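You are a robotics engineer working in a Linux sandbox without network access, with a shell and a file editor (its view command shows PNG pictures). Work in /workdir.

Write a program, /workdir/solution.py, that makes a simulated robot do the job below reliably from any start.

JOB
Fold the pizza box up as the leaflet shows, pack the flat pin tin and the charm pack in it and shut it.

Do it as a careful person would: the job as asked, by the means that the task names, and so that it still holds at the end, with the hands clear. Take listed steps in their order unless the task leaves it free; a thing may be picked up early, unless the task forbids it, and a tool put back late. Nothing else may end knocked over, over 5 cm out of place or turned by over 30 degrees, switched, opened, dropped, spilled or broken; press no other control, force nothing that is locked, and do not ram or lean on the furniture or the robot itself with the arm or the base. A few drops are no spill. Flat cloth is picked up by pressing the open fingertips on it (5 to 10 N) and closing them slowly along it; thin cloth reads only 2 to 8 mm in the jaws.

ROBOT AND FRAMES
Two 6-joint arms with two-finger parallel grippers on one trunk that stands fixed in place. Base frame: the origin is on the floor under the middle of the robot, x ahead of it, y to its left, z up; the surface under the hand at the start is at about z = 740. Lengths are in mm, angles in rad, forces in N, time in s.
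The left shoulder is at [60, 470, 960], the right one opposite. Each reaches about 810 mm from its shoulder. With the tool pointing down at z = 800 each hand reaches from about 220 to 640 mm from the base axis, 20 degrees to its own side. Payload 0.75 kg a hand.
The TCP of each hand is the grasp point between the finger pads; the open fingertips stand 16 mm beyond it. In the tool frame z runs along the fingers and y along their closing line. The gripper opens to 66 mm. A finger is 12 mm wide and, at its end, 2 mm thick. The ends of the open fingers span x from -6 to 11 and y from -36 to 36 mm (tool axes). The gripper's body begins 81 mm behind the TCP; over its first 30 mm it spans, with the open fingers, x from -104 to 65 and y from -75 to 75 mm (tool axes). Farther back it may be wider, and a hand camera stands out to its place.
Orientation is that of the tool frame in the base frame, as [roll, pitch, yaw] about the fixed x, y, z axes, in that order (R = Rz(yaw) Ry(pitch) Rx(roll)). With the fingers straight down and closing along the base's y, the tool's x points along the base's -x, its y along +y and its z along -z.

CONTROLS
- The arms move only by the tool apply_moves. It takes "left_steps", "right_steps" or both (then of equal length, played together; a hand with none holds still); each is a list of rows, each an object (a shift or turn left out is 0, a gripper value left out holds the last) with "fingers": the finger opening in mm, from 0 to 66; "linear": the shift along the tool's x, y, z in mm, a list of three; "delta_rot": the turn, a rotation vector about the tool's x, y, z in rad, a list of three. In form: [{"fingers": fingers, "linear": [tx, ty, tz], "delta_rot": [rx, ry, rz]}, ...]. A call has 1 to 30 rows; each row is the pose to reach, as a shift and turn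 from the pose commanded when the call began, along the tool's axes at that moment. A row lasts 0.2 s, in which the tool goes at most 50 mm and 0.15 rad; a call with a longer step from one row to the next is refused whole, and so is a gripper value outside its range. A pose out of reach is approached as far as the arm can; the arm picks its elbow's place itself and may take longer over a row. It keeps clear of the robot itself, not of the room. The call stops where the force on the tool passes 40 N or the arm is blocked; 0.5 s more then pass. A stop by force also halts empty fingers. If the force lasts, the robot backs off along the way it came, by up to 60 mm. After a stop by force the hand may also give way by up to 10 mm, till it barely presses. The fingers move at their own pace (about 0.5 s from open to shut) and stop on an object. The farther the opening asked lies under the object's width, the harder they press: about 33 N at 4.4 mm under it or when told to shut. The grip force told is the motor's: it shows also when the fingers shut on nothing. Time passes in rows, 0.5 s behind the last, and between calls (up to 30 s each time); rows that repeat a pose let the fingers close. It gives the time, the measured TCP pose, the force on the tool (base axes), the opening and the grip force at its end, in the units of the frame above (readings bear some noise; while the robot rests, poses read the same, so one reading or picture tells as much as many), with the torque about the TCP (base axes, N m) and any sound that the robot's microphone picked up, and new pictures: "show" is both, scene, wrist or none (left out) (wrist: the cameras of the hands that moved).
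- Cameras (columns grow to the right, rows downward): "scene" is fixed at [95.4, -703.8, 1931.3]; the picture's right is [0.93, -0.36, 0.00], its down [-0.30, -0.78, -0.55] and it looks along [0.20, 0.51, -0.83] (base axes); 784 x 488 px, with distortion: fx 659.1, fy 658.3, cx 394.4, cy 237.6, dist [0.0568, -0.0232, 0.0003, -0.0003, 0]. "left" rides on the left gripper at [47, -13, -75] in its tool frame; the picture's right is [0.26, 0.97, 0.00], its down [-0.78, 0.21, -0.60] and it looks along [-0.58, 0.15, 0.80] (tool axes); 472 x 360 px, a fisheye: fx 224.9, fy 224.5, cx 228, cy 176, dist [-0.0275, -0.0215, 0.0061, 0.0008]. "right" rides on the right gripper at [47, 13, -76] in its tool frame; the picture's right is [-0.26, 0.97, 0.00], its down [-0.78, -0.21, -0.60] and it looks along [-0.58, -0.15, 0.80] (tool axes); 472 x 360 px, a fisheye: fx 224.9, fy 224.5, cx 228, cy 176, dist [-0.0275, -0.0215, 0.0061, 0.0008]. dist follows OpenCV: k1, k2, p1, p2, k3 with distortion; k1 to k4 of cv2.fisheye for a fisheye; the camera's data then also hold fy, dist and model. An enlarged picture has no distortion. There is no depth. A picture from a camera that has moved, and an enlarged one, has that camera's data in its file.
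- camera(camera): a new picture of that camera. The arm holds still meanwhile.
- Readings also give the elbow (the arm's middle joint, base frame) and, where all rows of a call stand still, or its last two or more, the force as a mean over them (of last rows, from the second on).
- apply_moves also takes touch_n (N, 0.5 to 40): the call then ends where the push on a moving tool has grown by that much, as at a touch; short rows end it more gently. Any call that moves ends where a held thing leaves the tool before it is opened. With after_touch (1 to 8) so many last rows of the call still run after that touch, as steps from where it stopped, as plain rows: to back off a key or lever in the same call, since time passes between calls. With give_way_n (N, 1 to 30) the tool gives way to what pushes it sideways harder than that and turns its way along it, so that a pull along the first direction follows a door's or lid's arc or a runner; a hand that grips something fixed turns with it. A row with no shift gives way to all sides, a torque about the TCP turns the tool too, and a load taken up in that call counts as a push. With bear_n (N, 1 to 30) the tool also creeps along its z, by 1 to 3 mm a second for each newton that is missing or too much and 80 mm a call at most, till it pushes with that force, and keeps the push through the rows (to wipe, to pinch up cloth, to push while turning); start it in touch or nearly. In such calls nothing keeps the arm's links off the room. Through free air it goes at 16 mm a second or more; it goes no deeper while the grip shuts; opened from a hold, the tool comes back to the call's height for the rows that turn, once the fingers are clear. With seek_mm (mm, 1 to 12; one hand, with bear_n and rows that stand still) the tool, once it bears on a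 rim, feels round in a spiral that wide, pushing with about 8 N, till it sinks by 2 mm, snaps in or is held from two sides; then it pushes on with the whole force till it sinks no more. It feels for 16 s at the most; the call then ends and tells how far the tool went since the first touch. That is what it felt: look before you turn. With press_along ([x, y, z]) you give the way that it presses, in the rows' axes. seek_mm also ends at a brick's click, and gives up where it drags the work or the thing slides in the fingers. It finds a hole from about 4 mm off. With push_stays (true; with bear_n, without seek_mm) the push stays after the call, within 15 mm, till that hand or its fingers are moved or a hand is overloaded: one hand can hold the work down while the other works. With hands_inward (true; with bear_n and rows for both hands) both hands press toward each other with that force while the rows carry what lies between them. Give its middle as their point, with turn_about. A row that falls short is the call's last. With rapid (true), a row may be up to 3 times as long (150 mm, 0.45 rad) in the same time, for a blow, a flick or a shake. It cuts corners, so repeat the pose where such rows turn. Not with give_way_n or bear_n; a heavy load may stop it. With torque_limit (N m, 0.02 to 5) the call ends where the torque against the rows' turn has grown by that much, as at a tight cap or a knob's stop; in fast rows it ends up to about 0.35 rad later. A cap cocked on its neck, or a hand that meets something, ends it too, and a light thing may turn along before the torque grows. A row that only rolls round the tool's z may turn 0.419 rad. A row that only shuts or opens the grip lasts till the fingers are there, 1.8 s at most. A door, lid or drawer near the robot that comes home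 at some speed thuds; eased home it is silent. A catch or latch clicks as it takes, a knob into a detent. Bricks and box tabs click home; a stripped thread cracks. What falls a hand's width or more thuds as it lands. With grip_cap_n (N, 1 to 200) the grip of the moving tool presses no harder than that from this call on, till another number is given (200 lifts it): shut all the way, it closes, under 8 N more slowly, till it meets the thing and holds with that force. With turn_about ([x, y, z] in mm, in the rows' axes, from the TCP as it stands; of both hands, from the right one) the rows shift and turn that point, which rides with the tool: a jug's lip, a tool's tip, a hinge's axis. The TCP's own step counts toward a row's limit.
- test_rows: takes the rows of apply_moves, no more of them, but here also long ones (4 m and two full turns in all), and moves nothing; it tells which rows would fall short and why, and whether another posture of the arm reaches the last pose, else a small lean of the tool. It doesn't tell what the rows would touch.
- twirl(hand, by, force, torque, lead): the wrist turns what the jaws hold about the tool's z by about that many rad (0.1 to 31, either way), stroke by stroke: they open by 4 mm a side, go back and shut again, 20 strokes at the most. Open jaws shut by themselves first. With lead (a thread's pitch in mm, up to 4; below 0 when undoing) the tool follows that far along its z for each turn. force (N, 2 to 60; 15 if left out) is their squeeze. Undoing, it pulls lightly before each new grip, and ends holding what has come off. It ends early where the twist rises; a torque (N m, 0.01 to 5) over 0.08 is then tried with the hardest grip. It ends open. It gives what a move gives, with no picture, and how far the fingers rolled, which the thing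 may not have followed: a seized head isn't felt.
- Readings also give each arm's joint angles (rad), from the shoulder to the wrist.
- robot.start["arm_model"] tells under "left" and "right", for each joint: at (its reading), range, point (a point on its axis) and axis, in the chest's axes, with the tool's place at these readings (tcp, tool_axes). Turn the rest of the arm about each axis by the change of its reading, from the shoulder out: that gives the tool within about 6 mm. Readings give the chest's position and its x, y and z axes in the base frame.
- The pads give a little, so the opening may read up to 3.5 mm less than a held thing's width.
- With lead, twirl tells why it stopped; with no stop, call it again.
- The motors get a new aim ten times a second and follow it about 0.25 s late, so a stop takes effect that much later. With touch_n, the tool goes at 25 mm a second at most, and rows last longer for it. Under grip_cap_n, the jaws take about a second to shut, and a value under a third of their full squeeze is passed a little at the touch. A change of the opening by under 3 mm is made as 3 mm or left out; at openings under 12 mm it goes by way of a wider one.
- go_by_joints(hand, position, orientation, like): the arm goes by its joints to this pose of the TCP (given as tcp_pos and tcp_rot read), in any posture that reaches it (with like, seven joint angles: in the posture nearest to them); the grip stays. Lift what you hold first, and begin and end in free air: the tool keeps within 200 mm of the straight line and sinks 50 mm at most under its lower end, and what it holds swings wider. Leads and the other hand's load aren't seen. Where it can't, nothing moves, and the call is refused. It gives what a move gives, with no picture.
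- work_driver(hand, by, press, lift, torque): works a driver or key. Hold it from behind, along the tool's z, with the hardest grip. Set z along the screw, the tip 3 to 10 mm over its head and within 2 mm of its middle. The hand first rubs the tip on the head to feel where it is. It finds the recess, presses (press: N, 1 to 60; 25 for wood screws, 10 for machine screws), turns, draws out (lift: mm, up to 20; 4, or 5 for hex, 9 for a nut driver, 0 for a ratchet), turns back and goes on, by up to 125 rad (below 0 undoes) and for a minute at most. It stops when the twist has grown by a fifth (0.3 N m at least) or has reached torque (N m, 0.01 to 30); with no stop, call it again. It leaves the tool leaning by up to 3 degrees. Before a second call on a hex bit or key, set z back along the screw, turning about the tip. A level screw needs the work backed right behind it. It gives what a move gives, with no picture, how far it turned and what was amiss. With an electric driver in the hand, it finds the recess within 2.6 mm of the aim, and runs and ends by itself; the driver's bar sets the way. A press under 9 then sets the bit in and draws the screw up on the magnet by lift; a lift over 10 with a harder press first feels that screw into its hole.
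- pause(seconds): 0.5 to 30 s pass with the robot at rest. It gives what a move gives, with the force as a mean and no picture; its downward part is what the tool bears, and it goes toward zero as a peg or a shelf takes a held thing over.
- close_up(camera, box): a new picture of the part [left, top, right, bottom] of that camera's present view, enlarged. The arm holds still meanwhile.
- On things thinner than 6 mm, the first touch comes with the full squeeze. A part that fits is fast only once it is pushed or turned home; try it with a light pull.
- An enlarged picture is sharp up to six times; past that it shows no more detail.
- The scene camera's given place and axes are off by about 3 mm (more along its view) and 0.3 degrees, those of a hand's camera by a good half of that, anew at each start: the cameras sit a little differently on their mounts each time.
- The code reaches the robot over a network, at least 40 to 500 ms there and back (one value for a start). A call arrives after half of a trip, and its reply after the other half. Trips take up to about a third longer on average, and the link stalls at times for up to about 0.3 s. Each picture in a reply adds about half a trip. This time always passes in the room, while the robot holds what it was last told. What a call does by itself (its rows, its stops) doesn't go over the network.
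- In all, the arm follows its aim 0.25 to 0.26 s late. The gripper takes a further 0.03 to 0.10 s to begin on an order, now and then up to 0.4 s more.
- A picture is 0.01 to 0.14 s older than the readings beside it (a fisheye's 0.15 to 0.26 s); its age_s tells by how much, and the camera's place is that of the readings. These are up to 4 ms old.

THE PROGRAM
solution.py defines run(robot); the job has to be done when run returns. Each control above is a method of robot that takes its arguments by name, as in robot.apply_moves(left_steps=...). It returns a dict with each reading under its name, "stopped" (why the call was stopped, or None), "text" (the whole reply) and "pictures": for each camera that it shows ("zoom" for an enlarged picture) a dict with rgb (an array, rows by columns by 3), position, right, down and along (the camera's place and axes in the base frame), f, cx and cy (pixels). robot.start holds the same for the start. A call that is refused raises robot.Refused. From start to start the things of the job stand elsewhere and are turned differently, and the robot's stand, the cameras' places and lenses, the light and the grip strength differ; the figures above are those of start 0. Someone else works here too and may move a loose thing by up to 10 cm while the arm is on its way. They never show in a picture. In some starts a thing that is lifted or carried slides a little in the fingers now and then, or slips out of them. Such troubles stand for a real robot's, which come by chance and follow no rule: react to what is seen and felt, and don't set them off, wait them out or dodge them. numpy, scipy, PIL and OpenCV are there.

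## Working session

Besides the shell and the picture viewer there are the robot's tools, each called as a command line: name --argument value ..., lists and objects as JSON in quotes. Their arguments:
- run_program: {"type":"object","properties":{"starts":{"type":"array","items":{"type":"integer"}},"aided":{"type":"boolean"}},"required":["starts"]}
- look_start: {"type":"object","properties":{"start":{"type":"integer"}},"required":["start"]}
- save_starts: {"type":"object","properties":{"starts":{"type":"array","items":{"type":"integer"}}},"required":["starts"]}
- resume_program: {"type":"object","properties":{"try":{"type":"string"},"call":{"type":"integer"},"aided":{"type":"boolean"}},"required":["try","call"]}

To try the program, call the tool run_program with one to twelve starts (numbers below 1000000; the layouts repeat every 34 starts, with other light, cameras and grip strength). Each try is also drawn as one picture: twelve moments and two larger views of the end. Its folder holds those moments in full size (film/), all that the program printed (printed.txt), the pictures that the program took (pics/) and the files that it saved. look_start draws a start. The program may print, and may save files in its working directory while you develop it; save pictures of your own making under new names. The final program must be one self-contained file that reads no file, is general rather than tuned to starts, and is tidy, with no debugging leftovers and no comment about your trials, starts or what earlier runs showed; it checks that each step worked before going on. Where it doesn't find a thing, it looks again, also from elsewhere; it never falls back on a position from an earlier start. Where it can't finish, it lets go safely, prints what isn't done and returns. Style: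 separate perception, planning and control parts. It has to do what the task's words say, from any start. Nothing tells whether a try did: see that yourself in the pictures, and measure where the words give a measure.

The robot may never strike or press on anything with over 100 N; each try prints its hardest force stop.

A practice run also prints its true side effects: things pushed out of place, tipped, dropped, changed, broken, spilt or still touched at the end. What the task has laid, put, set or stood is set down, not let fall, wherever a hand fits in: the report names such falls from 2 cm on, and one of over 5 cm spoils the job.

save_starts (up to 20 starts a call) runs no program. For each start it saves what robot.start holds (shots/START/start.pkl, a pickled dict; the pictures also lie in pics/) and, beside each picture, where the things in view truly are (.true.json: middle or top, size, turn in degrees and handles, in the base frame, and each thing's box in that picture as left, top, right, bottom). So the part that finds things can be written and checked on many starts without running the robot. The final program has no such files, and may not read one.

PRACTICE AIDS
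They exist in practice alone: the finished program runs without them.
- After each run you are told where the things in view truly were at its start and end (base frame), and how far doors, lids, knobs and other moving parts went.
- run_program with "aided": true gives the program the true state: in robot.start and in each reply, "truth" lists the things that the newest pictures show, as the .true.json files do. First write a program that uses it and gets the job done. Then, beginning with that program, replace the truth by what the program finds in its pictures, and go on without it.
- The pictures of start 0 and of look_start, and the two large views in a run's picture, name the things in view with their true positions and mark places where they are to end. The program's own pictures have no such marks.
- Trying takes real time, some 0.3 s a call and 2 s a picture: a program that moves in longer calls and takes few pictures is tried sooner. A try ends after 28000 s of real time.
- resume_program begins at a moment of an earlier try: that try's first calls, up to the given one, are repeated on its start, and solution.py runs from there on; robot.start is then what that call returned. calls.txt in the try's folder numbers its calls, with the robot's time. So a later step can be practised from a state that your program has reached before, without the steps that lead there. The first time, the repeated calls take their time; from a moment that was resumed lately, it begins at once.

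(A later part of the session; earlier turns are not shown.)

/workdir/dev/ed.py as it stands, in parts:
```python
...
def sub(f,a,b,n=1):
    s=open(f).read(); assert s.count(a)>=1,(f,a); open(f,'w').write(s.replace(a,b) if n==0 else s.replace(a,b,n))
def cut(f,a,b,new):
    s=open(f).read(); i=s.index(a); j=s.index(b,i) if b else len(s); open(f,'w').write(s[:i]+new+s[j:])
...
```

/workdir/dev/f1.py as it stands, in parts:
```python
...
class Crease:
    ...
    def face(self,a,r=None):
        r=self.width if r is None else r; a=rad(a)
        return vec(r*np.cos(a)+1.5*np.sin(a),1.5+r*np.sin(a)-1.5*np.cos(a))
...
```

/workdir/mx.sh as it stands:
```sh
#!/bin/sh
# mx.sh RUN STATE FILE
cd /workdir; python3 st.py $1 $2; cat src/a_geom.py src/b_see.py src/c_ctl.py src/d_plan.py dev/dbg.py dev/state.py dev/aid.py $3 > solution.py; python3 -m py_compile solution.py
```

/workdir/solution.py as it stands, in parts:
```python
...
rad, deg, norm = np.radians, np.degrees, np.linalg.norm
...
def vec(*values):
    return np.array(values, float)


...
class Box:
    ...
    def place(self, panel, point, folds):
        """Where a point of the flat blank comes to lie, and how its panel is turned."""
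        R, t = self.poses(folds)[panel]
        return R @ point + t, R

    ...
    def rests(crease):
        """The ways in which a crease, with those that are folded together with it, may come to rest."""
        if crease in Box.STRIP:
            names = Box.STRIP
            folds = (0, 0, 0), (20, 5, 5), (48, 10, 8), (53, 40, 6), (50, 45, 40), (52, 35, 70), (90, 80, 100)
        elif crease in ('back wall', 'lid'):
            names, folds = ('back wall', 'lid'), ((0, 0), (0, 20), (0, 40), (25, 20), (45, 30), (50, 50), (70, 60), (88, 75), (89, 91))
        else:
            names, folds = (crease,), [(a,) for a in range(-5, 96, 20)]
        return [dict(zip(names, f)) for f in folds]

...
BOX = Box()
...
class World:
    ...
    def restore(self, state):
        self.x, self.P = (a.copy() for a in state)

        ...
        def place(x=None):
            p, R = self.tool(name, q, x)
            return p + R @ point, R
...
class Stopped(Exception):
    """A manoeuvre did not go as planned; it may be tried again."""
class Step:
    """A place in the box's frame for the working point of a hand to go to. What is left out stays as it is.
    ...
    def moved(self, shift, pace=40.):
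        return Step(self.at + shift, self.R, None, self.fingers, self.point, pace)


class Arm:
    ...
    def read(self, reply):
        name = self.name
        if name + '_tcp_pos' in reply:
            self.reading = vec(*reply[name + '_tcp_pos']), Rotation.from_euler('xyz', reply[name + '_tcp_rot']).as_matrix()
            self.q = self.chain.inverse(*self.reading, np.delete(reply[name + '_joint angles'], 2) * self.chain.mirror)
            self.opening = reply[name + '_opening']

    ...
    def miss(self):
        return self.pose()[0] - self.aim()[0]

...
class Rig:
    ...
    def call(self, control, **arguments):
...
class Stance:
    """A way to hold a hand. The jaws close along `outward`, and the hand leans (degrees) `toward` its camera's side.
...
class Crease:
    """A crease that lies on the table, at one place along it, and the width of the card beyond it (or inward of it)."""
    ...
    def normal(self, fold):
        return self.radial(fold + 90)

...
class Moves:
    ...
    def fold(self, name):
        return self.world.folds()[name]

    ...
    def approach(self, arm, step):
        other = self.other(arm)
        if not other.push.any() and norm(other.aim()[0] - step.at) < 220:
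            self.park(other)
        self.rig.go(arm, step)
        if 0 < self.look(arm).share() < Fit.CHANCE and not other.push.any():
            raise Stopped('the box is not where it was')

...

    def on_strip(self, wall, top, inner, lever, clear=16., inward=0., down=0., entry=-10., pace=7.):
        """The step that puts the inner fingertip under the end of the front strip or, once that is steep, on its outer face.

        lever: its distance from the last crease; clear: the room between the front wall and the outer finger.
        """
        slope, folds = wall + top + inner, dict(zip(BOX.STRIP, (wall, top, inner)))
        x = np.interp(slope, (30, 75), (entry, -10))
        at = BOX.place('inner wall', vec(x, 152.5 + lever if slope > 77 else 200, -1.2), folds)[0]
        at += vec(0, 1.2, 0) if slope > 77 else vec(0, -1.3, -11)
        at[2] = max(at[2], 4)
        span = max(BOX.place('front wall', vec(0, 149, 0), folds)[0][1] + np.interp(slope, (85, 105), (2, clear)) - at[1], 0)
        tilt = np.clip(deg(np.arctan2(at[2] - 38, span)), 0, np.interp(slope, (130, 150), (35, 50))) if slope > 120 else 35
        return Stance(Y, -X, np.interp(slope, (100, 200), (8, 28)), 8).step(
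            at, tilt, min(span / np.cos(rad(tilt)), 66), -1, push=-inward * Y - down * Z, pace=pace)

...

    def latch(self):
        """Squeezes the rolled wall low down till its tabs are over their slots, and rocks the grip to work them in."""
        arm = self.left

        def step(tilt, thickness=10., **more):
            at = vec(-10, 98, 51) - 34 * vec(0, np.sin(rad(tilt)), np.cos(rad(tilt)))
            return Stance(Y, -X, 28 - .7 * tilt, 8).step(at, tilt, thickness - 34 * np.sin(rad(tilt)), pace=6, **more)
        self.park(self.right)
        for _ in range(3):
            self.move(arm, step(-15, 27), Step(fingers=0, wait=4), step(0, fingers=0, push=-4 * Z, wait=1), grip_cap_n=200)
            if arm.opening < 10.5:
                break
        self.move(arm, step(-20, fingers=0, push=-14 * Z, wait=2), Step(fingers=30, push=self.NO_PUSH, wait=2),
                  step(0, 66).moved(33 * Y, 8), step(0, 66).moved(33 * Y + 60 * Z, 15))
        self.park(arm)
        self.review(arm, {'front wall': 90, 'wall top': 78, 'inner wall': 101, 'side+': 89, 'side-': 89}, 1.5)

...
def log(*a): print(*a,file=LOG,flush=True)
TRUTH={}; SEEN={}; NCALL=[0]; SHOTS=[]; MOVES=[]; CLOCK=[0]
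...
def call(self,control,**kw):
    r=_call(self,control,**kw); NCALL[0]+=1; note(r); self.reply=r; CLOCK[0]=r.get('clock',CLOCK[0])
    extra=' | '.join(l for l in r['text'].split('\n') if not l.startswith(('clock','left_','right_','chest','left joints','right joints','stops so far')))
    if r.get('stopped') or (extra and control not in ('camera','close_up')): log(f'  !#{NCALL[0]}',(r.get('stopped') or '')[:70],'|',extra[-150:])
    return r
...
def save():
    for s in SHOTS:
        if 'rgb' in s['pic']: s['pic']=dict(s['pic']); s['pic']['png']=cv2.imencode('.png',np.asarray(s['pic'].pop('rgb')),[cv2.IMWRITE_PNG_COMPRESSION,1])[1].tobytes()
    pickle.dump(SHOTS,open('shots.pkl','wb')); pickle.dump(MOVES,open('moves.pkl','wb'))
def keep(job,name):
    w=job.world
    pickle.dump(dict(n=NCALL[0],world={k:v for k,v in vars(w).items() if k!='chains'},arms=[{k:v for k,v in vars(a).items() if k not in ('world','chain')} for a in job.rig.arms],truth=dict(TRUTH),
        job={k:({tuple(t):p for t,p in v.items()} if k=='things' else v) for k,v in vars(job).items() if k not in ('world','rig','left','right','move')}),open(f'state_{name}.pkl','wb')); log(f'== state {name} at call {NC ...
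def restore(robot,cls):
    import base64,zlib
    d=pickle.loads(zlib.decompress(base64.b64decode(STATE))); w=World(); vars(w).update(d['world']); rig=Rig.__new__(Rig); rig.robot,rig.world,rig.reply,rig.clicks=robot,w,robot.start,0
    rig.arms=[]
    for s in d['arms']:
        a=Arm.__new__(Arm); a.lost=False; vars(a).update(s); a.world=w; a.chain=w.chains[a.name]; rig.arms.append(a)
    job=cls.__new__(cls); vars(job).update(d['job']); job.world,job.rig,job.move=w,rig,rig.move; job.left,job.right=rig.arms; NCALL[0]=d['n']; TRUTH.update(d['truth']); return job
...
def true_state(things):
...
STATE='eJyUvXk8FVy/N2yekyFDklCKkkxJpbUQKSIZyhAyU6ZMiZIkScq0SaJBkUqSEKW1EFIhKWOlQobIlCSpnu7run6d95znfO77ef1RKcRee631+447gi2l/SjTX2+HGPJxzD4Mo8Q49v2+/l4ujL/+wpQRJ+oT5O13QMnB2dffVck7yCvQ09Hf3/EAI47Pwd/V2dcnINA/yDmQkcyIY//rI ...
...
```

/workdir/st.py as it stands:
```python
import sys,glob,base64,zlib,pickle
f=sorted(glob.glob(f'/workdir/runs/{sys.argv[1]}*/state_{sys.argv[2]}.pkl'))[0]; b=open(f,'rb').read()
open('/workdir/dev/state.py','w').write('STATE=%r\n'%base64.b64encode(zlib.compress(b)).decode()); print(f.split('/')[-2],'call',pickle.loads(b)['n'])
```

```bash
cd /workdir && cat dev/aid.py dev/ed.py lg.sh sm.sh
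```

```text
def caller(): return next(f.function for f in inspect.stack(0)[2:] if f.function not in ('approach','review','look','picture','release'))
def tell_err(w,things,head):
    try: pose,ang=true_state(things)
    except Exception: log(head); return None,None
    F=w.folds(); d={k:v for k,v in ang.items() if abs(v-SEEN.get(k,0))>2.5}; SEEN.update(d)
    log(head,f'T {pose[:2].round()} {deg(pose[2]):.1f} E {(w.x[40:43]-pose-getattr(w,'gauge',0))*(1,1,57.3)}',' '.join(f'{k}={v:.0f}({F[k]-v:+.0f})' for k,v in ang.items() if k in d or (abs(F[k]-v)>4.5 and tname(k) in things and k not in w.fast)))
    if 'calibrate' in head and len(SHOTS)>5: w.gauge=w.x[40:43]-pose
    return pose,ang
_picture=Moves.picture
def picture(self,arm):
    things={}
    if 'truth' in self.rig.robot.start: things.update({x['name'].replace('pizza box ',''):x for x in self.rig.call('camera',camera='scene')['truth']})
    v=_picture(self,arm); things.update({x['name'].replace('pizza box ',''):x for x in self.rig.reply.get('truth') or []}); w=self.world
    SHOTS.append(dict(n=NCALL[0],tag=caller(),hand=arm.name,pic=v.data,q=arm.q,x=w.x.copy(),P=w.P.copy(),fast=set(w.fast),opening=arm.opening,truth=things,qs={b.name:b.q for b in self.rig.arms})); return v
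Moves.picture=picture
_follow=World.follow_box
BAD=[0]
def follow(self,name,q,view,**kw):
    t=time.process_time(); fit=_follow(self,name,q,view,**kw); s=SHOTS[-1]; s['kw']=kw; d=list(kw.get('doubted',()))
    s['pose'],s['angles']=tell_err(self,s['truth'],f"  #{NCALL[0]} S{len(SHOTS)-1} {s['tag']} {name[0]} n{len(fit.hits)} q{fit.share():.2f}"+(f' h{fit.share(d[0]):.2f}' if len(d)==1 else '')+('' if fit.as_expected else ' ALT'))
    F=self.folds()
    if not s['truth'] and d: log('     ',self.x[40:43]*(1,1,57.3),' '.join(f'{k}={v:.0f}' for k,v in F.items() if k in d or k in kw.get('expected',())))
    if s['angles']:
        BAD[0]=BAD[0]+1 if any(abs(F[k]-v)>22 and tname(k) in s['truth'] for k,v in s['angles'].items()) else 0
        assert BAD[0]<6,'lost'
    return fit
World.follow_box=follow
_find_things=find_things
def find_things(view,pose):
    r=_find_things(view,pose); T=SHOTS[-1]['truth']
    log(f'  #{NCALL[0]} S{len(SHOTS)-1} things',[round(float(d[0]),2) for d in find_things.debug],[(t.name,p.round().tolist())+(((p-T[t.name]['centre'])[:2].round(1).tolist(),round((deg(np.arctan2(R[1,0],R[0,0]))-T[t.name]['yaw']+45)%90-45)) if t.name in T else ()) for t,(p,R) in r.items()]); return r
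_print=print
def print(*a,**k):
    if not k: log('PRINT',*a); PRINTS.append(a); assert len(PRINTS)!=7,'troubles'
    _print(*(a if k else [str(a[0])[:110]]),**k)
PRINTS=[]
def finish(self): self.let_go(); self.rig.call('pause',seconds=10); self.look(self.left); log({k:round(v) for k,v in self.world.folds().items()})
Job.finish=finish
STAGES='calibrate survey fold_sides fold_ears fold_front fold_lid_rim fold_back pack_things shut finish'.split()
def run(robot):
    job=restore(robot,Job) if 'STATE' in globals() else Job(robot)
    if 'STATE' not in globals(): job.rig.reply=robot.start
    try:
        for name in STAGES[STAGES.index(FIRST):STAGES.index(LAST)+1]:
            log('=====',name); getattr(job,name)(); keep(job,name)
    except Exception: log(traceback.format_exc()); _print(traceback.format_exc()[-70:]); save()
import re
def sub(f,a,b,n=1):
    s=open(f).read(); assert s.count(a)>=1,(f,a); open(f,'w').write(s.replace(a,b) if n==0 else s.replace(a,b,n))
def cut(f,a,b,new):
    s=open(f).read(); i=s.index(a); j=s.index(b,i) if b else len(s); open(f,'w').write(s[:i]+new+s[j:])
A,B,C,D=('/workdir/src/'+n for n in('a_geom.py','b_see.py','c_ctl.py','d_plan.py'))
#!/bin/sh
# lg.sh RUN [all]
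d=$(ls -d /workdir/runs/$1* | head -1)
if [ -n "$2" ]; then cut -c1-170 $d/log.txt; else grep -v -E '^#[0-9]+ [lr] (go|hold|park)' $d/log.txt | grep -v -E 'T \[[^]]*\] [-0-9.]+ $' | cut -c1-170; fi
#!/bin/sh
# sm.sh RUN : notable lines
for d in /workdir/runs/$1*; do echo "## $(basename $d)"; python3 - $d/log.txt <<'PY'
import sys,re
for l in open(sys.argv[1]):
    l=l.rstrip(); m=re.search(r' q([\d.]+)(?: h([\d.]+))?',l); e=re.search(r'E \[([^]]*)\]',l)
    if m:
        E=[abs(float(x)) for x in e[1].split()] if e else [0,0,0]
        big=[x for x in re.findall(r'[a-z][a-z ]+[+-]?=-?\d+\([+-]\d+\)',l) if abs(int(x[x.index('(')+1:-1]))>5]
        if float(m[1])<.55 or (m[2] and float(m[2])<.53) or max(E[:2])>3.5 or E[2]>1.2 or 'ALT' in l or (big and m[2]): print((l[:e.end()] if e else l),*big)
    elif l.startswith(('PRINT','{','<run','Assert')) or re.match(r'\w+Error',l): print(l[:230 if l[0]=='{' else 150])
    elif l.startswith('== state'): last=l
print(last)
PY
done
```

```bash
cd /workdir && for d in runs/0[3-9]*; do t=$(grep -h -o -E "sweep\([^)]*(side|name)[^#]*" $d/solution.py 2>/dev/null | grep -v "def " | tr '\n' ';' | cut -c1-200); echo "$(basename $d | cut -c1-3) $t"; done | awk '{k=$0; sub(/^[0-9]+ /,"",k); if(k!=p) print; p=k}' | head -40; ls; ls dev
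```

```text
039 sweep(rig,arm,name,along,target):;
061 sweep(self.right, Crease(name, -40), 150);sweep(self.left, Crease(name, 60), 91, 12);sweep(self.right, Crease(name, -250), 172);
072 sweep(self.right, Crease(name, -40), 162);sweep(self.left, Crease(name, 60), 91, 12);sweep(self.right, Crease(name, -250), 172);
073 sweep(self.right, Crease(name, -30), 152);sweep(self.left, Crease(name, 60), 91, 0);sweep(self.right, Crease(name, -250), 172);
089 sweep(self.right, Crease(name, -30), 168);sweep(self.left, Crease(name, 60), 91, 0);sweep(self.right, Crease(name, -250), 172);
090 sweep(self.right, Crease(name, -30), 152);sweep(self.left, Crease(name, 60), 91, 0);sweep(self.right, Crease(name, -250), 172);
099 
__pycache__
cam.py
dev
lg.sh
m0.png
mk.sh
model0.py
mont.py
mx.sh
old
pics
runs
shots
sm.sh
solution.py
src
st.py
start0
aid.py
bench.py
dbg.py
dry.py
e1.py
e10.py
e11.py
e12.py
e13.py
e14.py
e15.py
e16.py
e17.py
e18.py
e19.py
e2.py
e20.py
e21.py
e22.py
e23.py
e24.py
e25.py
e26.py
e27.py
e28.py
e3.py
e4.py
e5.py
e6.py
e7.py
e8.py
e9.py
ed.py
ev.py
f1.py
f2.py
f3.py
f4.py
f5.py
f6.py
f7.py
f8.py
fit0.pkl
fit1.py
fit2.py
fit22.pkl
fit5.pkl
g1.py
kin.py
lay.py
lib0.py
lib1.py
ov.py
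peek.py
plot.py
pv.py
see0.py
state.py
t1.py
t10.py
t11.py
t2.py
t3.py
t4.py
t5.py
t6.py
t7.py
t8.py
t9.py
tt.py
tv.py
x1.py
x2.py
x20.py
x21.py
x22.py
x23.py
x24.py
x25.py
x3.py
x4.py
```

```bash
cd /workdir && for d in runs/094* runs/095*; do echo "## $d"; grep -E "sweep r n|sweep l n|roll_over \[" $d/log.txt | sed -E 's/T \[.*E \[[^]]*\]//' | cut -c1-130 | grep -v wing | head -12; done
```

```text
## runs/094_start10
  #60 S14 sweep r n209 q0.69  
  #69 S15 sweep r n245 q0.69 h0.85  side+=84(+1) front ear+=-7(-1) back ear+=-7(-1)
  #91 S20 sweep r n228 q0.82  
  #99 S21 sweep r n249 q0.76 h0.96  side-=83(+0) front ear-=-8(+0) back ear-=-8(+0)
  #168 S37 sweep l n326 q0.62  
  #173 S38 sweep l n346 q0.70 h0.75  
  #176 S39 sweep l n256 q0.75  
  #181 S40 sweep l n341 q0.67 h0.88  side+=84(+0)
#186 l roll_over [-10.  92.  93.] err [2.3 1.2 1.1] F [-4.  6.  4.] o 23.7
#187 l roll_over [-10.  78.  50.] err [ 1.   2.3 -1.5] F [-4.  9. 19.] o 41.6
#189 l roll_over [-10.  73.  19.] err [ 2.6 -2.7  7.5] F [ 3. -4. 10.] o 29.4
  #256 S53 sweep r n287 q0.68  
## runs/094_start11
  #57 S13 sweep r n203 q0.85  
  #65 S14 sweep r n250 q0.74 h0.80  side+=84(+0) front ear+=-8(-1) back ear+=-8(+0)
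  #87 S19 sweep r n236 q0.74  
  #95 S20 sweep r n251 q0.74 h0.81  side-=85(+0) front ear-=-10(+3) back ear-=-11(+3)
  #164 S36 sweep l n334 q0.68  
  #169 S37 sweep l n343 q0.78 h0.76  
  #172 S38 sweep l n205 q0.81  
  #177 S39 sweep l n348 q0.76 h0.88  side+=85(+0)
#182 l roll_over [-10.  93.  93.] err [-0.7  0.3 -0.2] F [-8. 10.  4.] o 22.8
#183 l roll_over [-10.  78.  50.] err [-15.2   0.1 -20.5] F [-8.  3. 11.] o 43.2
#184 l roll_over [-10.  73.  19.] err [-3.3 -2.9  0.6] F [-4. 10.  8.] o 28.9
  #244 S51 sweep r n292 q0.68  
## runs/094_start13
  #57 S13 sweep r n206 q0.61  
  #66 S14 sweep r n252 q0.67 h0.86  side+=84(+1) front ear+=-6(-1) back ear+=-6(-1)
  #88 S19 sweep r n237 q0.85  
  #96 S20 sweep r n250 q0.74 h0.89  side-=83(+1) front ear-=-9(+1) back ear-=-9(+1)
  #165 S36 sweep l n342 q0.62  
  #170 S37 sweep l n365 q0.68 h0.66  
  #173 S38 sweep l n220 q0.76  
  #178 S39 sweep l n352 q0.68 h0.83  side+=84(+0)
#183 l roll_over [-10.  93.  93.] err [1.7 1.8 1.3] F [-8. 11.  4.] o 22.3
#184 l roll_over [-10.  78.  50.] err [-0.3  1.1 -2.3] F [-6.  9. 19.] o 43.5
#185 l roll_over [-10.  72.  19.] err [ 0.9 -3.7  8.2] F [-1.  4. 10.] o 30.2
  #245 S51 sweep r n306 q0.68  
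## runs/094_start6
  #60 S14 sweep r n197 q0.71  
  #69 S15 sweep r n237 q0.74 h0.84  side+=83(+1) front ear+=-6(-2) back ear+=-6(-1)
  #91 S20 sweep r n232 q0.76  
  #99 S21 sweep r n249 q0.72 h0.93  side-=83(+1) front ear-=-9(+1) back ear-=-9(+1)
  #165 S36 sweep l n344 q0.59  
  #170 S37 sweep l n348 q0.80 h0.82  
  #173 S38 sweep l n239 q0.82  
  #178 S39 sweep l n332 q0.80 h0.85  side+=83(-0)
#183 l roll_over [-10.  93.  93.] err [3.  0.2 3. ] F [-9. 12.  4.] o 21.6
#184 l roll_over [-10.  78.  50.] err [ 2.1  1.9 -4.4] F [-6. 10. 16.] o 43.5
#185 l roll_over [-10.  72.  19.] err [ 1.5 -1.4  9.7] F [-1.  3. 15.] o 26.7
  #253 S53 sweep r n292 q0.63  
## runs/095_start10
  #60 S14 sweep r n207 q0.71  
  #68 S15 sweep r n236 q0.70 h0.85  side+=82(+1) front ear+=-4(-2) back ear+=-4(-1)
  #90 S20 sweep r n228 q0.81  
  #98 S21 sweep r n248 q0.74 h0.89  side-=85(+0) front ear-=-11(+3) back ear-=-11(+3)
  #167 S37 sweep l n249 q0.75  
  #172 S38 sweep l n344 q0.71 h0.87  side+=82(+0)
#177 l roll_over [-10.  92.  93.] err [ 1.4  0.8 -0.6] F [-7. 10.  4.] o 23.7
#178 l roll_over [-10.  78.  50.] err [ 0.1  2.  -2.5] F [-4.  8. 19.] o 41.9
#179 l roll_over [-10.  73.  19.] err [-1.4 -2.8  5.1] F [-4.  8.  9.] o 30.1
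  #265 S56 sweep r n297 q0.69  
  #273 S58 sweep r n415 q0.79  
## runs/095_start18
  #63 S15 sweep r n204 q0.55  
  #72 S16 sweep r n234 q0.63 h0.80  side+=83(+2) front ear+=-6(-1) back ear+=-6(-0)
  #94 S21 sweep r n214 q0.88  
  #101 S22 sweep r n245 q0.72 h1.00  side-=80(-0) front ear-=-6(-2) back ear-=-6(-2)
  #167 S37 sweep l n199 q0.90  
  #172 S38 sweep l n292 q0.71 h0.80  side+=84(+0)
#177 l roll_over [-10.  92.  93.] err [ 1.6  0.6 -0.2] F [-7. 11.  5.] o 24.6
#178 l roll_over [-10.  78.  50.] err [1.7 2.4 0.3] F [-7. 14. 23.] o 41.4
#179 l roll_over [-5. 68. 45.] err [0. 0. 0.] F [  6. -13.   3.] o 37.3
  #196 S43 sweep l n328 q0.77  wall top=53(-6) inner wall=5(+7)
  #201 S44 sweep l n341 q0.73 h0.82  wall top=53(-5) inner wall=5(+6)
#205 l roll_over [-10.  59.  68.] err [ 3.5 -1.5  1.8] F [-6. 11.  5.] o 65.5
## runs/095_start28
  #65 S15 sweep r n202 q0.66  
  #71 S16 sweep r n257 q0.59 h0.57 ALT  side+=22(-4)
  #74 S17 sweep r n328 q0.59 h0.42 ALT  side+=22(-5)
  #77 S18 sweep r n329 q0.61 h0.64 ALT  
  #80 S19 sweep r n207 q0.63  
  #90 S20 sweep r n254 q0.54 h0.62  side+=88(-0) front ear+=-14(+6) back ear+=-14(+3)
  #120 S27 sweep r n241 q0.86  
  #128 S28 sweep r n247 q0.76 h0.98  side-=86(-0) front ear-=-12(+4) back ear-=-12(+4)
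  #209 S47 sweep l n273 q0.66  
  #214 S48 sweep l n348 q0.68 h0.83  side+=88(+0)
#219 l roll_over [-10.  93.  93.] err [0.3 2.1 0. ] F [-10.  13.   4.] o 22.6
#220 l roll_over [-10.  78.  50.] err [-0.1  3.6 -6.8] F [-3.  7. 16.] o 43.7
## runs/095_start30
  #65 S15 sweep r n201 q0.74  
  #74 S16 sweep r n241 q0.79 h0.89  side+=85(+1) front ear+=-10(-1) back ear+=-10(+0)
  #96 S21 sweep r n238 q0.73  
  #104 S22 sweep r n230 q0.68 h0.91  side-=84(+1) front ear-=-9(+1) back ear-=-9(+1)
  #173 S38 sweep l n234 q0.74  
  #178 S39 sweep l n351 q0.75 h0.91  side+=85(+0)
#183 l roll_over [-10.  92.  93.] err [ 3.3 -0.2  0.9] F [-8. 10.  4.] o 23.6
#184 l roll_over [-10.  78.  50.] err [ 0.7  0.8 -1.4] F [-8. 14. 22.] o 41.5
#185 l roll_over [-10.  73.  19.] err [ 3.9 -4.3 20.9] F [-4.  5. 24.] o 33.7
#201 l roll_over [-10.  57.  59.] err [ 3.2 -0.6  2. ] F [-7. 14.  5.] o 65.8
#203 l roll_over [-10.  82.  41.] err [ 0.   0.4 -2.7] F [-5.  9. 10.] o 23.5
#204 l roll_over [-10.  72.  19.] err [ 1.6 -0.7  0.3] F [-6. 14.  6.] o 29.6
## runs/095_start4
  #65 S15 sweep r n207 q0.71  
  #75 S16 sweep r n254 q0.61 h0.86  side+=86(+1) front ear+=-12(+1) back ear+=-12(+1)
  #97 S21 sweep r n236 q0.78  
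  #104 S22 sweep r n255 q0.72 h1.00  side-=81(+0) front ear-=-7(-1) back ear-=-7(-1)
  #170 S37 sweep l n267 q0.75  
  #175 S38 sweep l n342 q0.74 h0.86  side+=87(+0)
#180 l roll_over [-10.  92.  93.] err [2.2 0.9 0.9] F [-8. 13.  4.] o 23.2
#181 l roll_over [-10.  78.  50.] err [ 0.2  0.1 -2.9] F [-7. 10. 19.] o 42.2
#182 l roll_over [-10.  73.  19.] err [ 2.8 -4.2 11.3] F [ 2. -0. 12.] o 30.2
  #250 S52 sweep r n305 q0.67  
  #258 S54 sweep r n438 q0.74  
## runs/095_start8
  #75 S17 sweep r n199 q0.53  side+=15(-5)
  #84 S18 sweep r n254 q0.65 h0.79  side+=85(+2) front ear+=-8(-1) back ear+=-8(+1)
  #106 S23 sweep r n227 q0.84  
  #114 S24 sweep r n248 q0.75 h0.93  side-=84(+0) front ear-=-10(+2) back ear-=-10(+2)
  #183 S40 sweep l n219 q0.82  
  #188 S41 sweep l n323 q0.72 h0.83  side+=85(-0)
#193 l roll_over [-10.  93.  93.] err [ 1.8  1.2 -1.2] F [-7. 12.  4.] o 22.3
#194 l roll_over [-10.  78.  50.] err [ 1.   2.7 -1.7] F [-4. 10. 19.] o 43.0
#195 l roll_over [-10.  72.  19.] err [-3.2 -4.8  2.9] F [-1. -2.  6.] o 28.2
  #273 S57 sweep r n303 q0.73  
  #282 S59 sweep r n426 q0.68  
```

```bash
cd /workdir && for r in 088 089 090 072; do echo "## $r"; ./lg.sh $r | sed -E 's/T \[.*E \[[^]]*\]//' | grep -E "sweep|turn_ear|roll|PRINT|\[[0-9]" | cut -c1-170 | head -22; done; diff <(sed -n '/def sweep/,/def turn_ear/p' runs/089*/solution.py) <(sed -n '/def sweep/,/def turn_ear/p' src/d_plan.py)
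```

```text
## 088
#151 r tip_base [-97. -55.  26.] err [ 1.2 -1.5 -0.6] F [3. 0. 2.] o 1.9
#153 r tip_base [-97. -53. 104.] err [1.8 0.  0.5] F [-1.  1. -8.] o 35.7
  #167 S6 sweep l n234 q0.66  
#168 l sweep [92. 60. 39.] err [-2.9 -3.   1.5] F [ 21. -15.  -8.] o 66.1
#169 l sweep [111.  60. 103.] err [ 2.2 -1.1  5.9] F [-0. -0. -8.] o 66.1
  #172 S7 sweep l n374 q0.67 h0.84  side+=84(+0)
== state preroll at call 172 clock 335.4
  #175 S8 roll_over l n188 q0.64  
#177 l roll_over [-10.  93.  93.] err [ 1.   0.9 -0.3] F [-8. 11.  3.] o 8.4
      [88.8, 7.0, 6.2, 89.4, 89.4, 84.6, 83.6]
#179 l roll_over [-10.  85.  85.] err [ 0.  -0.1 -0.1] F [3. 2. 6.] o 18.2
      [91.4, 13.7, 11.1, 102.4, 100.0, 84.3, 83.3]
#181 l roll_over [-10.  80.  75.] err [-0.4 -3.2  3.9] F [3. 0. 9.] o 23.6
      [91.6, 26.0, 12.7, 105.9, 103.2, 84.1, 83.2]
#183 l roll_over [-10.  79.  68.] err [-1.5 -3.6  3.4] F [3. 1. 9.] o 23.9
      [91.6, 37.5, 12.7, 105.9, 103.1, 84.1, 83.2]
#185 l roll_over [-10.  79.  63.] err [-1.8 -3.9  4.1] F [ 4.  0. 14.] o 27.4
      [92.1, 45.2, 12.0, 113.3, 108.1, 83.9, 83.0]
#187 l roll_over [-10.  80.  58.] err [-1.7 -4.8  7.3] F [ 3. -0. 21.] o 23.6
      [94.2, 45.4, 9.2, 141.0, 121.5, 83.1, 79.8]
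#189 l roll_over [-10.  79.  55.] err [-1.3 -6.  11.5] F [-1.  1. 25.] o 24.7
      [95.7, 44.1, 8.4, 142.2, 124.8, 80.8, 77.0]
## 089
#46 r lift_edge [116. -10.   4.] err [ 1.4  0.4 -1.1] F [-3. -3. 23.] o 23.9
#49 r lift_edge [116. -10.   4.] err [ 1.   0.2 -1.1] F [-4. -3. 24.] o 23.6
#50 r release [116. -10.  94.] err [ 2.  -0.   0.3] F [ 0.  0. -7.] o 23.9
  #60 S6 sweep r n206 q0.73  
#62 r sweep [ 50. -30.  12.] err [ 7.1  0.6 11.3] F [ 6. -1. 21.] o 66.1
#63 r insist [ 50. -30.  12.] err [5.8 0.7 9.4] F [ 9.  2. 27.] o 66.1
#64 r insist [ 50. -30.  12.] err [5.1 0.6 8. ] F [ 7. -1. 32.] o 66.1
#65 r sweep [111. -30. 103.] err [ 0.9 -0.2  1.2] F [-0.  1. -8.] o 66.1
  #68 S7 sweep r n259 q0.65 h0.70  side+=86(+1) front ear+=-14(+5) back ear+=-14(+2)
  #90 S12 sweep r n240 q0.89  
#92 r sweep [-53. -30.  27.] err [0. 0. 0.] F [5. 2. 6.] o 66.1
PRINT Trying again to fold the side walls up: stopped in row 5 (right hand): the force on the tool passed its limit at 40 N (the readings are from after the stop); the co
## 090
== state preroll at call 172 clock 0
  #175 S0 roll_over l n191 q0.69  side-=85(-0) side+=84(+1) front ear-=85(-2) front ear+=88(-1) back ear-=85(-0) back ear+=86(-0) f
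#177 l roll_over [-10.  93.  93.] err [1.5 1.2 0.4] F [-8. 11.  4.] o 22.8
      [88.5, 7.3, 6.4, 89.4, 89.4, 84.6, 83.6]
#179 l roll_over [-10.  85.  85.] err [-0.3  0.2 -0.4] F [2. 2. 7.] o 35.3
      [91.2, 13.1, 10.5, 100.7, 98.7, 84.3, 83.4]
#181 l roll_over [-10.  81.  75.] err [ 0.3 -0.5  2.2] F [2. 2. 9.] o 39.5
      [91.5, 23.9, 12.7, 104.4, 102.0, 84.1, 83.2]
#183 l roll_over [-10.  79.  68.] err [ 1.3 -0.3  1.9] F [3. 0. 9.] o 42.9
      [91.6, 35.0, 12.6, 105.5, 103.1, 84.0, 83.2]
#185 l roll_over [-10.  79.  63.] err [0.9 0.8 1.2] F [ 4. -1. 10.] o 43.3
      [91.6, 46.2, 11.8, 105.0, 102.5, 84.0, 83.1]
#187 l roll_over [-10.  80.  58.] err [ 0.7  2.2 -3.9] F [ 8. -3. 12.] o 41.4
      [85.6, 85.7, 10.4, 91.9, 92.8, 88.1, 88.1]
#189 l roll_over [-10.  79.  55.] err [ 1.   4.9 -4.2] F [ 3.  1. 19.] o 41.4
      [84.4, 94.0, 11.7, 90.1, 91.1, 90.0, 90.2]
#191 l roll_over [-10.  78.  52.] err [ 1.7  2.5 -2.6] F [-2.  7. 18.] o 41.8
      [88.2, 96.8, 13.8, 94.2, 94.6, 91.4, 91.6]
#193 l roll_over [-10.  78.  50.] err [ 1.9  1.6 -1.9] F [-5. 10. 20.] o 41.4
      [88.4, 97.0, 14.6, 94.4, 94.4, 91.6, 91.6]
#195 l roll_over [-10.  74.  46.] err [1.7 2.2 0.2] F [-4. 10. 12.] o 44.8
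      [88.5, 97.1, 14.9, 94.2, 94.2, 91.6, 91.6]
## 072
#40 l lift_edge [-140.   20.    0.] err [1.8 0.9 0.4] F [-19.  19.  10.] o 52.6
#40 r lift_edge [115. -11.   3.] err [-0.6  0.7 -0.2] F [-2. -4. 25.] o 23.6
#43 r lift_edge [115. -11.   3.] err [-0.6  0.8 -0.2] F [-13.  -7.  27.] o 23.6
#44 r release [115. -11.  93.] err [1.  1.9 3.5] F [-2. -0. -7.] o 23.6
#55 r sweep [ 52. -40.  16.] err [4.4 1.6 9.6] F [11.  2. 18.] o 66.0
#56 r insist [ 52. -40.  16.] err [3.2 1.7 8. ] F [ 8. -1. 25.] o 66.0
#57 r insist [ 51. -40.  16.] err [2.2 1.7 6.4] F [14.  3. 29.] o 66.0
#58 r insist [ 51. -40.  16.] err [1.1 1.8 4.8] F [ 6.  1. 28.] o 66.0
#59 r sweep [111. -40. 103.] err [0.5 0.7 2.7] F [-2. -0. -7.] o 66.0
#83 r sweep [-52. -40.  16.] err [-4.3  1.5 10.9] F [5. 4. 5.] o 66.0
#100 r turn_ear [ 80. -57.  15.] err [-2.4  0.1 -1.2] F [-13.  -6.   4.] o 0.0
#101 r turn_ear [  57. -133.   99.] err [-1.1 -1.4 -1. ] F [ 3.  2. -6.] o 66.0
#108 r turn_ear [-80. -57.  15.] err [ 1.8 -0.8 -0.7] F [ 8.  4. -9.] o 0.0
#109 r turn_ear [ -57. -133.   99.] err [-0.8 -0.5  0.5] F [ 2.  2. -7.] o 66.0
30c30
<         self.review(arm, {crease.name: max(rest_after(target - 5), min(target - 3, 88)), **splayed})
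---
>         self.review(arm, {crease.name: max(rest_after(target), min(target - 5, 84)), **splayed})
```

```bash
cd /workdir && cat > /tmp/e.py <<'EOF'
exec(open('dev/ed.py').read())
cut(D,"    def on_strip(","    def latch(",'''    def on_strip(self, wall, top, inner, lever, clear=16., force=0., entry=-10., pace=7.):
        """The step that puts the inner fingertip under the end of the front strip or, once that is steep, on its outer face.

        lever: its distance from the last crease; clear: the room between the front wall and the outer finger.
        """
        slope, folds = wall + top + inner, dict(zip(BOX.STRIP, (wall, top, inner)))
        x = np.interp(slope, (30, 75), (entry, -10))
        at, R = BOX.place('inner wall', vec(x, 152.5 + lever if slope > 77 else 200, -1.2), folds)
        at += vec(0, 1.2, 0) if slope > 77 else vec(0, -1.3, -11)
        at[2] = max(at[2], 4)
        outer = BOX.place('front wall', vec(0, 130 if slope > 120 else 149, 0), folds)[0]
        span = max(outer[1] + np.interp(slope, (85, 105), (2, clear)) - at[1], 0)
        tilt = np.clip(np.arctan2(at[2] - 28, span), 0, rad(35)) if slope > 120 else rad(35)
        way = R @ Z + Y * np.interp(slope, (110, 140), (0, .5))
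        way[1] = min(way[1], np.interp(slope, (205, 240), (0, -.2)))
        return Stance(Y, -X, np.interp(slope, (100, 200), (8, 28)), 8).step(
            at, deg(tilt), min(span / np.cos(tilt), 66), -1, push=force * way, pace=pace)

    def raise_strip(self, entry):
        """Gets a finger under the end of the straight front strip and stands it up."""
        def first():
            return self.on_strip(*map(self.fold, BOX.STRIP), 36, entry=entry)
        self.approach(self.left, first().moved(20 * Y + 60 * Z))
        wall, top, inner = map(self.fold, BOX.STRIP)
        self.move(self.left, first().moved(14 * Y, 15), first().moved(5 * Y, 10),
                  *[self.on_strip(a, top + 6, inner + 6, 36, entry=entry, pace=8) for a in np.linspace(wall, 90, 18)], grip_cap_n=200)

    def raise_hook(self):
        """Stands the front wall up with the outer finger, when the strip is bent already, and brings the inner one over it."""
        crease = Crease('front wall', -10)

        def step(fold, opening=66.):
            return Stance(Y, -X, 15, 8).step(crease.at(fold, crease.width - 37), np.interp(fold, (50, 87), (42, 45)), opening,
                                             push=6 * crease.normal(fold), pace=6)
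        self.approach(self.left, step(self.fold('front wall')).moved(35 * Y + 60 * Z))
        wall = self.fold('front wall')
        self.move(self.left, step(wall).moved(8 * Y, 10), *map(step, np.linspace(wall, 87, 8)),
                  *[step(87, opening) for opening in np.linspace(62, 42, 6)], grip_cap_n=200)

    def roll_over(self, entry):
        """Stands the front wall up and rolls the rest of the strip over the ears.

        The wall has to stay just short of upright till its top lies on the ears, or the inner wall comes down on them.
        After that the outer finger keeps clear, as a strip that is pinched half way down jams.
        """
        def follow(*keys):
            self.move(self.left, *[self.on_strip(*key) for a, b in zip(keys, keys[1:]) for key in np.linspace(a, b, 6)[1:]], Step(wait=2))
            if norm(self.left.miss()) > 15:
                raise Stopped('the strip did not roll over')
        top, inner = self.fold('wall top'), self.fold('inner wall')
        landing, level = (87, 70, inner + 10, 22, 3, 10), (88, 95, inner + 12, 22, 3, 13)
        if top + inner < 50:
            self.raise_strip(entry)
            follow((90, top + 6, inner + 6, 36, 16, 4), (90, top / 2 + 40, inner + 10, 22, 10, 9), landing, level)
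        else:
            self.raise_hook()
            follow((87, top, inner, 22, 0, 3), landing, level)
        follow(level, (90, 95, inner / 2 + 35, 26, 16, 13), (90, 92, 62, 36, 16, 9))

''')
sub(A,"folds = (0, 0, 0), (20, 5, 5), (48, 10, 8), (53, 40, 6), (50, 45, 40), (52, 35, 70), (90, 80, 100)","folds = (0, 0, 0), (20, 5, 5), (48, 10, 8), (58, 30, 2), (50, 50, 12), (50, 45, 40), (52, 35, 70), (90, 80, 100)")
EOF
python3 /tmp/e.py
cat > dev/x25.py <<'EOF'
class Exp(Job):
    first=1
    def peek(self):
        self.rig.call('camera',camera='scene'); self.rig.call('camera',camera='right'); self.rig.call('camera',camera='left'); a=true_state(TRUTH)[1]; log('     ',[a[k] for k in ('front wall','wall top','inner wall','front ear-','front ear+','side-','side+')])
    def roll_over(self,entry):
        if self.first==1 and not PRE: keep(self,'preroll')
        mv=self.move
        def move(arm,*steps,**kw):
            steps=[Step(s.at+OFF,s.R,s.push,s.fingers,s.point,s.pace,s.wait) if s.at is not None and s.at[2]>12 else s for s in steps]
            while len(steps) in (11,16): mv(arm,*steps[:5]); self.peek(); steps=steps[5:]
            mv(arm,*steps,**kw); self.peek()
        self.move=move
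        try: super().roll_over(entry)
        finally: self.move=mv
    def latch(self):
        if self.first and RETRY: self.first-=1; raise Stopped('test')
        super().latch()
def run(robot):
    job=restore(robot,Exp)
    try:
        for n in ('fold_front',): log('=====',n); getattr(job,n)(); keep(job,n)
    except Exception: log(traceback.format_exc()[-250:]); save()
EOF
cat > rx.sh <<'EOF'
#!/bin/sh
# rx.sh RUN STATE dy dz retry
cd /workdir; ./mx.sh $1 $2 dev/x25.py; echo "OFF=vec(0,$3,$4); RETRY=$5; PRE='$2'=='preroll'" >> solution.py
EOF
cat > rl.sh <<'EOF'
#!/bin/sh
./lg.sh $1 | sed -E 's/T \[[^]]*\] [-0-9.]+ //' | awk '/raise_strip|raise_hook/{p=1} p' | grep -v -E "back_out|press_wall \[" | cut -c1-150
EOF
chmod +x rx.sh rl.sh; ./rx.sh 105_start30 preroll 0 0 1
```

```text
105_start30 call 178
```

resume_program --try "105_start30" --call 178 --aided true

```text
start 30: the program ran to its end; ended at 422 s after 80 calls; force stops 0; side effects: none; picture: runs/106_start30/film.png
truly, at the start (base frame, mm): pizza box middle [390.0, 10.0, 741.0], turned 180.0 degrees; flat pin tin middle [351.0, 332.0, 756.0], turned -80.0 degrees; pizza box inside top [390.0, 8.0, 743.0], turned 180.0 degrees; charm pack middle [442.0, 355.0, 756.0], turned -71.0 degrees; notions board middle [397.0, 344.0, 744.0], turned -76.0 degrees; pizza box right side middle [274.0, 10.0, 741.0], turned to 0.0 degrees (shut 90.0, open 0.0); pizza box back wall middle [390.0, -112.0, 741.0], turned to -0.0 degrees (shut 90.0, open 0.0); pizza box right back ear middle [274.0, -111.0, 741.0], turned to 0.0 degrees (shut 90.0, open 0.0); pizza box left side middle [506.0, 10.0, 741.0], turned to 0.0 degrees (shut 90.0, open 0.0); pizza box front wall middle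 [390.0, 131.0, 741.0], turned to -0.0 degrees (shut 90.0, open 0.0); pizza box left back ear middle [506.0, -111.0, 741.0], turned to 0.0 degrees (shut 90.0, open 0.0); pizza box right front ear middle [274.0, 132.0, 741.0], turned to -0.0 degrees (shut 90.0, open 0.0); pizza box wall top middle [390.0, 159.0, 741.0], turned to -0.0 degrees (shut 90.0, open 0.0); pizza box inner wall middle [390.0, 186.0, 741.0], turned to 0.0 degrees (shut 90.0, open 0.0); pizza box lid middle [390.0, -228.0, 741.0], turned to 0.0 degrees (shut 90.0, open 0.0); pizza box right lid wing middle [284.0, -231.0, 741.0], turned to 0.0 degrees (shut 90.0, open 0.0)
truly, at the end (base frame, mm): pizza box middle [402.0, -106.0, 741.0], turned 178.0 degrees; flat pin tin middle [351.0, 332.0, 756.0], turned -80.0 degrees; pizza box inside top [402.0, -107.0, 743.0], turned 178.0 degrees; charm pack middle [442.0, 355.0, 756.0], turned -71.0 degrees; pizza box wall top middle [405.0, -12.0, 790.0], turned to 91.3 degrees (shut 90.0, open 0.0); pizza box inner wall middle [405.0, -16.0, 766.0], turned to 87.9 degrees (shut 90.0, open 0.0); pizza box front wall middle [405.0, -9.0, 766.0], turned to 89.4 degrees (shut 90.0, open 0.0); pizza box right front ear middle [343.0, -10.0, 766.0], turned to 89.6 degrees (shut 90.0, open 0.0); pizza box left side middle [494.0, -109.0, 766.0], turned to 89.4 degrees (shut 90.0, open 0.0); pizza box right side middle [310.0, -103.0, 766.0], turned to 89.4 degrees (shut 90.0, open 0.0); pizza box lid middle [394.0, -343.0, 742.0], turned to -0.8 degrees (shut 90.0, open 0.0); pizza box lid flap middle [390.0, -454.0, 742.0], turned to 0.2 degrees (shut 90.0, open 0.0); pizza box right lid wing middle [288.0, -342.0, 742.0], turned to 1.3 degrees (shut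 90.0, open 0.0); pizza box left lid wing middle [500.0, -350.0, 742.0], turned to 1.3 degrees (shut 90.0, open 0.0); pizza box left back ear middle [463.0, -204.0, 766.0], turned to 83.7 degrees (shut 90.0, open 0.0); pizza box right back ear middle [334.0, -199.0, 766.0], turned to 85.4 degrees (shut 90.0, open 0.0)
truly, parts that move: pizza box right side turns from 90 (shut) to 0 (open) degrees: 0 at the start, 0 to 90.1 on the way, 89.4 at the end; pizza box back wall turns from 90 (shut) to 0 (open) degrees: -0 at the start, -0.4 to 0.7 on the way, 0.6 at the end; pizza box right back ear turns from 90 (shut) to 0 (open) degrees: 0 at the start, 0 to 85.8 on the way, 85.4 at the end; pizza box left side turns from 90 (shut) to 0 (open) degrees: 0 at the start, 0 to 92 on the way, 89.4 at the end; pizza box front wall turns from 90 (shut) to 0 (open) degrees: -0 at the start, -0 to 90.9 on the way, 89.4 at the end; pizza box left back ear turns from 90 (shut) to 0 (open) degrees: 0 at the start, 0 to 84.2 on the way, 83.7 at the end; pizza box right front ear turns from 90 (shut) to 0 (open) degrees: -0 at the start, -0 to 96.4 on the way, 89.6 at the end; pizza box wall top turns from 90 (shut) to 0 (open) degrees: -0 at the start, -0 to 97.6 on the way, 91.3 at the end
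Trying again to fold the front wall and latch it: test
```

```bash
cd /workdir && ./rl.sh 106
```

```text
  #181 S0 raise_strip l n254 q0.72 E [-0.4 -2.6  0.4] side-=84(+1) side+=85(-0) front ear-=85(-1) front ear+=88(-1) back ear-=86(-0) back ear+=84(-0)
#183 l raise_strip [-10.  93.  93.] err [ 3.5 -0.3  1.1] F [-9. 12.  4.] o 22.6
      [89.6, 7.2, 6.3, 89.5, 89.6, 83.7, 85.3]
#187 l follow [-10.  78.  72.] err [ 0.5 -1.4  2.6] F [ 3. -0.  9.] o 36.7
      [90.9, 33.6, 12.8, 95.1, 97.5, 83.6, 85.1]
#191 l follow [-10.  73.  61.] err [0.3 0.4 0.5] F [ 5. -3.  9.] o 36.9
      [87.3, 65.0, 12.7, 93.8, 92.2, 83.7, 85.1]
#195 l follow [-10.  70.  47.] err [ 1.2  1.1 -0. ] F [-6. 12. 13.] o 36.6
      [85.8, 93.8, 14.6, 90.1, 90.3, 90.0, 90.1]
#199 l follow [-10.  69.  35.] err [-0.2 -0.9  2.6] F [-5. 12.  8.] o 46.2
      [87.4, 93.2, 30.9, 89.6, 90.6, 89.4, 90.4]
#203 l follow [-10.  73.  19.] err [-2.9 -6.4  3.6] F [ 2. -6.  9.] o 40.6
      [88.4, 97.6, 43.9, 89.5, 90.2, 90.1, 91.2]
PRINT Trying again to fold the front wall and latch it: test
  #212 S1 take_stock l n400 q0.73 h0.84 ALT E [ 0.3  0.2 -0.2] front wall=50(-5) wall top=57(-16) inner wall=22(+16)
  #214 S2 take_stock r n541 q0.72 h0.58 E [ 0.4  0.9 -0. ] front wall=50(-5) wall top=57(-14) inner wall=22(+20)
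  #217 S3 hold r n185 q0.73 E [-0.3 -0.5 -0.2] front wall=50(-5) wall top=57(-14) inner wall=22(+19)
  #221 S4 raise_hook l n207 q0.60 E [-0.2 -2.2  0.1] wall top=57(-16) inner wall=22(+20)
#222 l raise_hook [-10. 100.  38.] err [-1.8 -1.1 -0.3] F [2. 1. 4.] o 42.2
      [89.9, 53.7, 21.5, 95.1, 94.6, 83.4, 83.8]
#226 l follow [-10.  73.  45.] err [-0.2 -0.4 -2.4] F [-5. 11.  9.] o 34.0
      [87.0, 87.9, 33.2, 89.5, 89.5, 88.8, 88.8]
  !#230 stopped in row 11 (left hand): the held thing left the tool; the comma | stopped in row 11 (left hand): the held thing left the tool; the comm
#231 l follow [-10.  78.  33.] err [-0.7 -2.8  2.4] F [-8. 16.  8.] o 24.8
      [88.2, 96.6, 40.5, 89.9, 89.9, 90.0, 90.0]
#235 l follow [-10.  76.  29.] err [-2.9 -5.8  2.9] F [-6. 13.  6.] o 39.4
      [88.1, 96.4, 39.1, 89.5, 89.9, 89.9, 89.9]
#239 l follow [-10.  73.  19.] err [ -1.9 -11.5   6.1] F [-2.  4.  7.] o 42.7
      [88.0, 96.2, 37.5, 89.5, 89.5, 89.9, 89.9]
#245 l latch [-10.  98.  17.] err [-0.2 -4.2  3.1] F [  8. -20.  -3.] o 8.3
#247 l latch [-10. 131.  77.] err [ 1.  -1.5  4.7] F [-1.  3. -8.] o 66.0
  #251 S5 latch l n416 q0.71 h0.70 E [ 0.9 -0.8 -0.1] side-=89(-0) side+=90(-0) front ear-=90(-5) front wall=90(-0) wall top=79(-1) inner wall=100(+1
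  #254 S6 press_wall l n299 q0.74 E [-0.7 -0.1 -0.2] 
  !#255  | heard: click, click
  #258 S7 press_wall l n343 q0.78 h0.96 E [-0.8 -0.1  0. ] wall top=91(-1) inner wall=88(+2)
== state fold_front at call 258 clock 421.6
```

```bash
cd /workdir && python3 - <<'EOF'
exec(open('dev/ed.py').read())
sub(D,"way[1] = min(way[1], np.interp(slope, (205, 240), (0, -.2)))","way[1] = min(way[1], 0)")
EOF
./rx.sh 105_start30 preroll 4 0 1
```

```text
105_start30 call 178
```

resume_program --try "105_start30" --call 178 --aided true

```text
start 30: the program ran to its end; ended at 419 s after 77 calls; force stops 0; side effects: none; picture: runs/107_start30/film.png
truly, at the start (base frame, mm): pizza box middle [390.0, 10.0, 741.0], turned 180.0 degrees; flat pin tin middle [351.0, 332.0, 756.0], turned -80.0 degrees; pizza box inside top [390.0, 8.0, 743.0], turned 180.0 degrees; charm pack middle [442.0, 355.0, 756.0], turned -71.0 degrees; notions board middle [397.0, 344.0, 744.0], turned -76.0 degrees; pizza box right side middle [274.0, 10.0, 741.0], turned to 0.0 degrees (shut 90.0, open 0.0); pizza box back wall middle [390.0, -112.0, 741.0], turned to -0.0 degrees (shut 90.0, open 0.0); pizza box right back ear middle [274.0, -111.0, 741.0], turned to 0.0 degrees (shut 90.0, open 0.0); pizza box left side middle [506.0, 10.0, 741.0], turned to 0.0 degrees (shut 90.0, open 0.0); pizza box front wall middle [390.0, 131.0, 741.0], turned to -0.0 degrees (shut 90.0, open 0.0); pizza box left back ear middle [506.0, -111.0, 741.0], turned to 0.0 degrees (shut 90.0, open 0.0); pizza box right front ear middle [274.0, 132.0, 741.0], turned to -0.0 degrees (shut 90.0, open 0.0); pizza box wall top middle [390.0, 159.0, 741.0], turned to -0.0 degrees (shut 90.0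, open 0.0); pizza box inner wall middle [390.0, 186.0, 741.0], turned to 0.0 degrees (shut 90.0, open 0.0); pizza box lid middle [390.0, -228.0, 741.0], turned to 0.0 degrees (shut 90.0, open 0.0); pizza box right lid wing middle [284.0, -231.0, 741.0], turned to 0.0 degrees (shut 90.0, open 0.0)
truly, at the end (base frame, mm): pizza box middle [402.0, -103.0, 741.0], turned 177.0 degrees; flat pin tin middle [351.0, 332.0, 756.0], turned -80.0 degrees; pizza box inside top [402.0, -105.0, 743.0], turned 177.0 degrees; charm pack middle [442.0, 355.0, 756.0], turned -71.0 degrees; pizza box wall top middle [406.0, -10.0, 790.0], turned to 91.5 degrees (shut 90.0, open 0.0); pizza box inner wall middle [406.0, -13.0, 766.0], turned to 87.7 degrees (shut 90.0, open 0.0); pizza box front wall middle [407.0, -6.0, 766.0], turned to 89.4 degrees (shut 90.0, open 0.0); pizza box right front ear middle [344.0, -7.0, 766.0], turned to 89.6 degrees (shut 90.0, open 0.0); pizza box left side middle [494.0, -107.0, 766.0], turned to 89.4 degrees (shut 90.0, open 0.0); pizza box lid middle [391.0, -340.0, 742.0], turned to -0.7 degrees (shut 90.0, open 0.0); pizza box right side middle [310.0, -99.0, 766.0], turned to 89.4 degrees (shut 90.0, open 0.0); pizza box lid flap middle [386.0, -451.0, 742.0], turned to 0.1 degrees (shut 90.0, open 0.0); pizza box right lid wing middle [285.0, -338.0, 742.0], turned to 1.3 degrees (shut 90.0, open 0.0); pizza box left lid wing middle [497.0, -348.0, 742.0], turned to 1.3 degrees (shut 90.0, open 0.0); pizza box back wall middle [396.0, -224.0, 742.0], turned to 0.6 degrees (shut 90.0, open 0.0); pizza box left back ear middle [462.0, -202.0, 766.0], turned to 83.6 degrees (shut 90.0, open 0.0)
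truly, parts that move: pizza box right side turns from 90 (shut) to 0 (open) degrees: 0 at the start, 0 to 91.4 on the way, 89.4 at the end; pizza box back wall turns from 90 (shut) to 0 (open) degrees: -0 at the start, -0 to 0.7 on the way, 0.6 at the end; pizza box right back ear turns from 90 (shut) to 0 (open) degrees: 0 at the start, 0 to 85.8 on the way, 85.3 at the end; pizza box left side turns from 90 (shut) to 0 (open) degrees: 0 at the start, 0 to 91.5 on the way, 89.4 at the end; pizza box front wall turns from 90 (shut) to 0 (open) degrees: -0 at the start, -0 to 91 on the way, 89.4 at the end; pizza box left back ear turns from 90 (shut) to 0 (open) degrees: 0 at the start, 0 to 84.2 on the way, 83.6 at the end; pizza box right front ear turns from 90 (shut) to 0 (open) degrees: -0 at the start, -0 to 96.3 on the way, 89.6 at the end; pizza box wall top turns from 90 (shut) to 0 (open) degrees: -0 at the start, -0 to 98.5 on the way, 91.5 at the end
Trying again to fold the front wall and latch it: test
```

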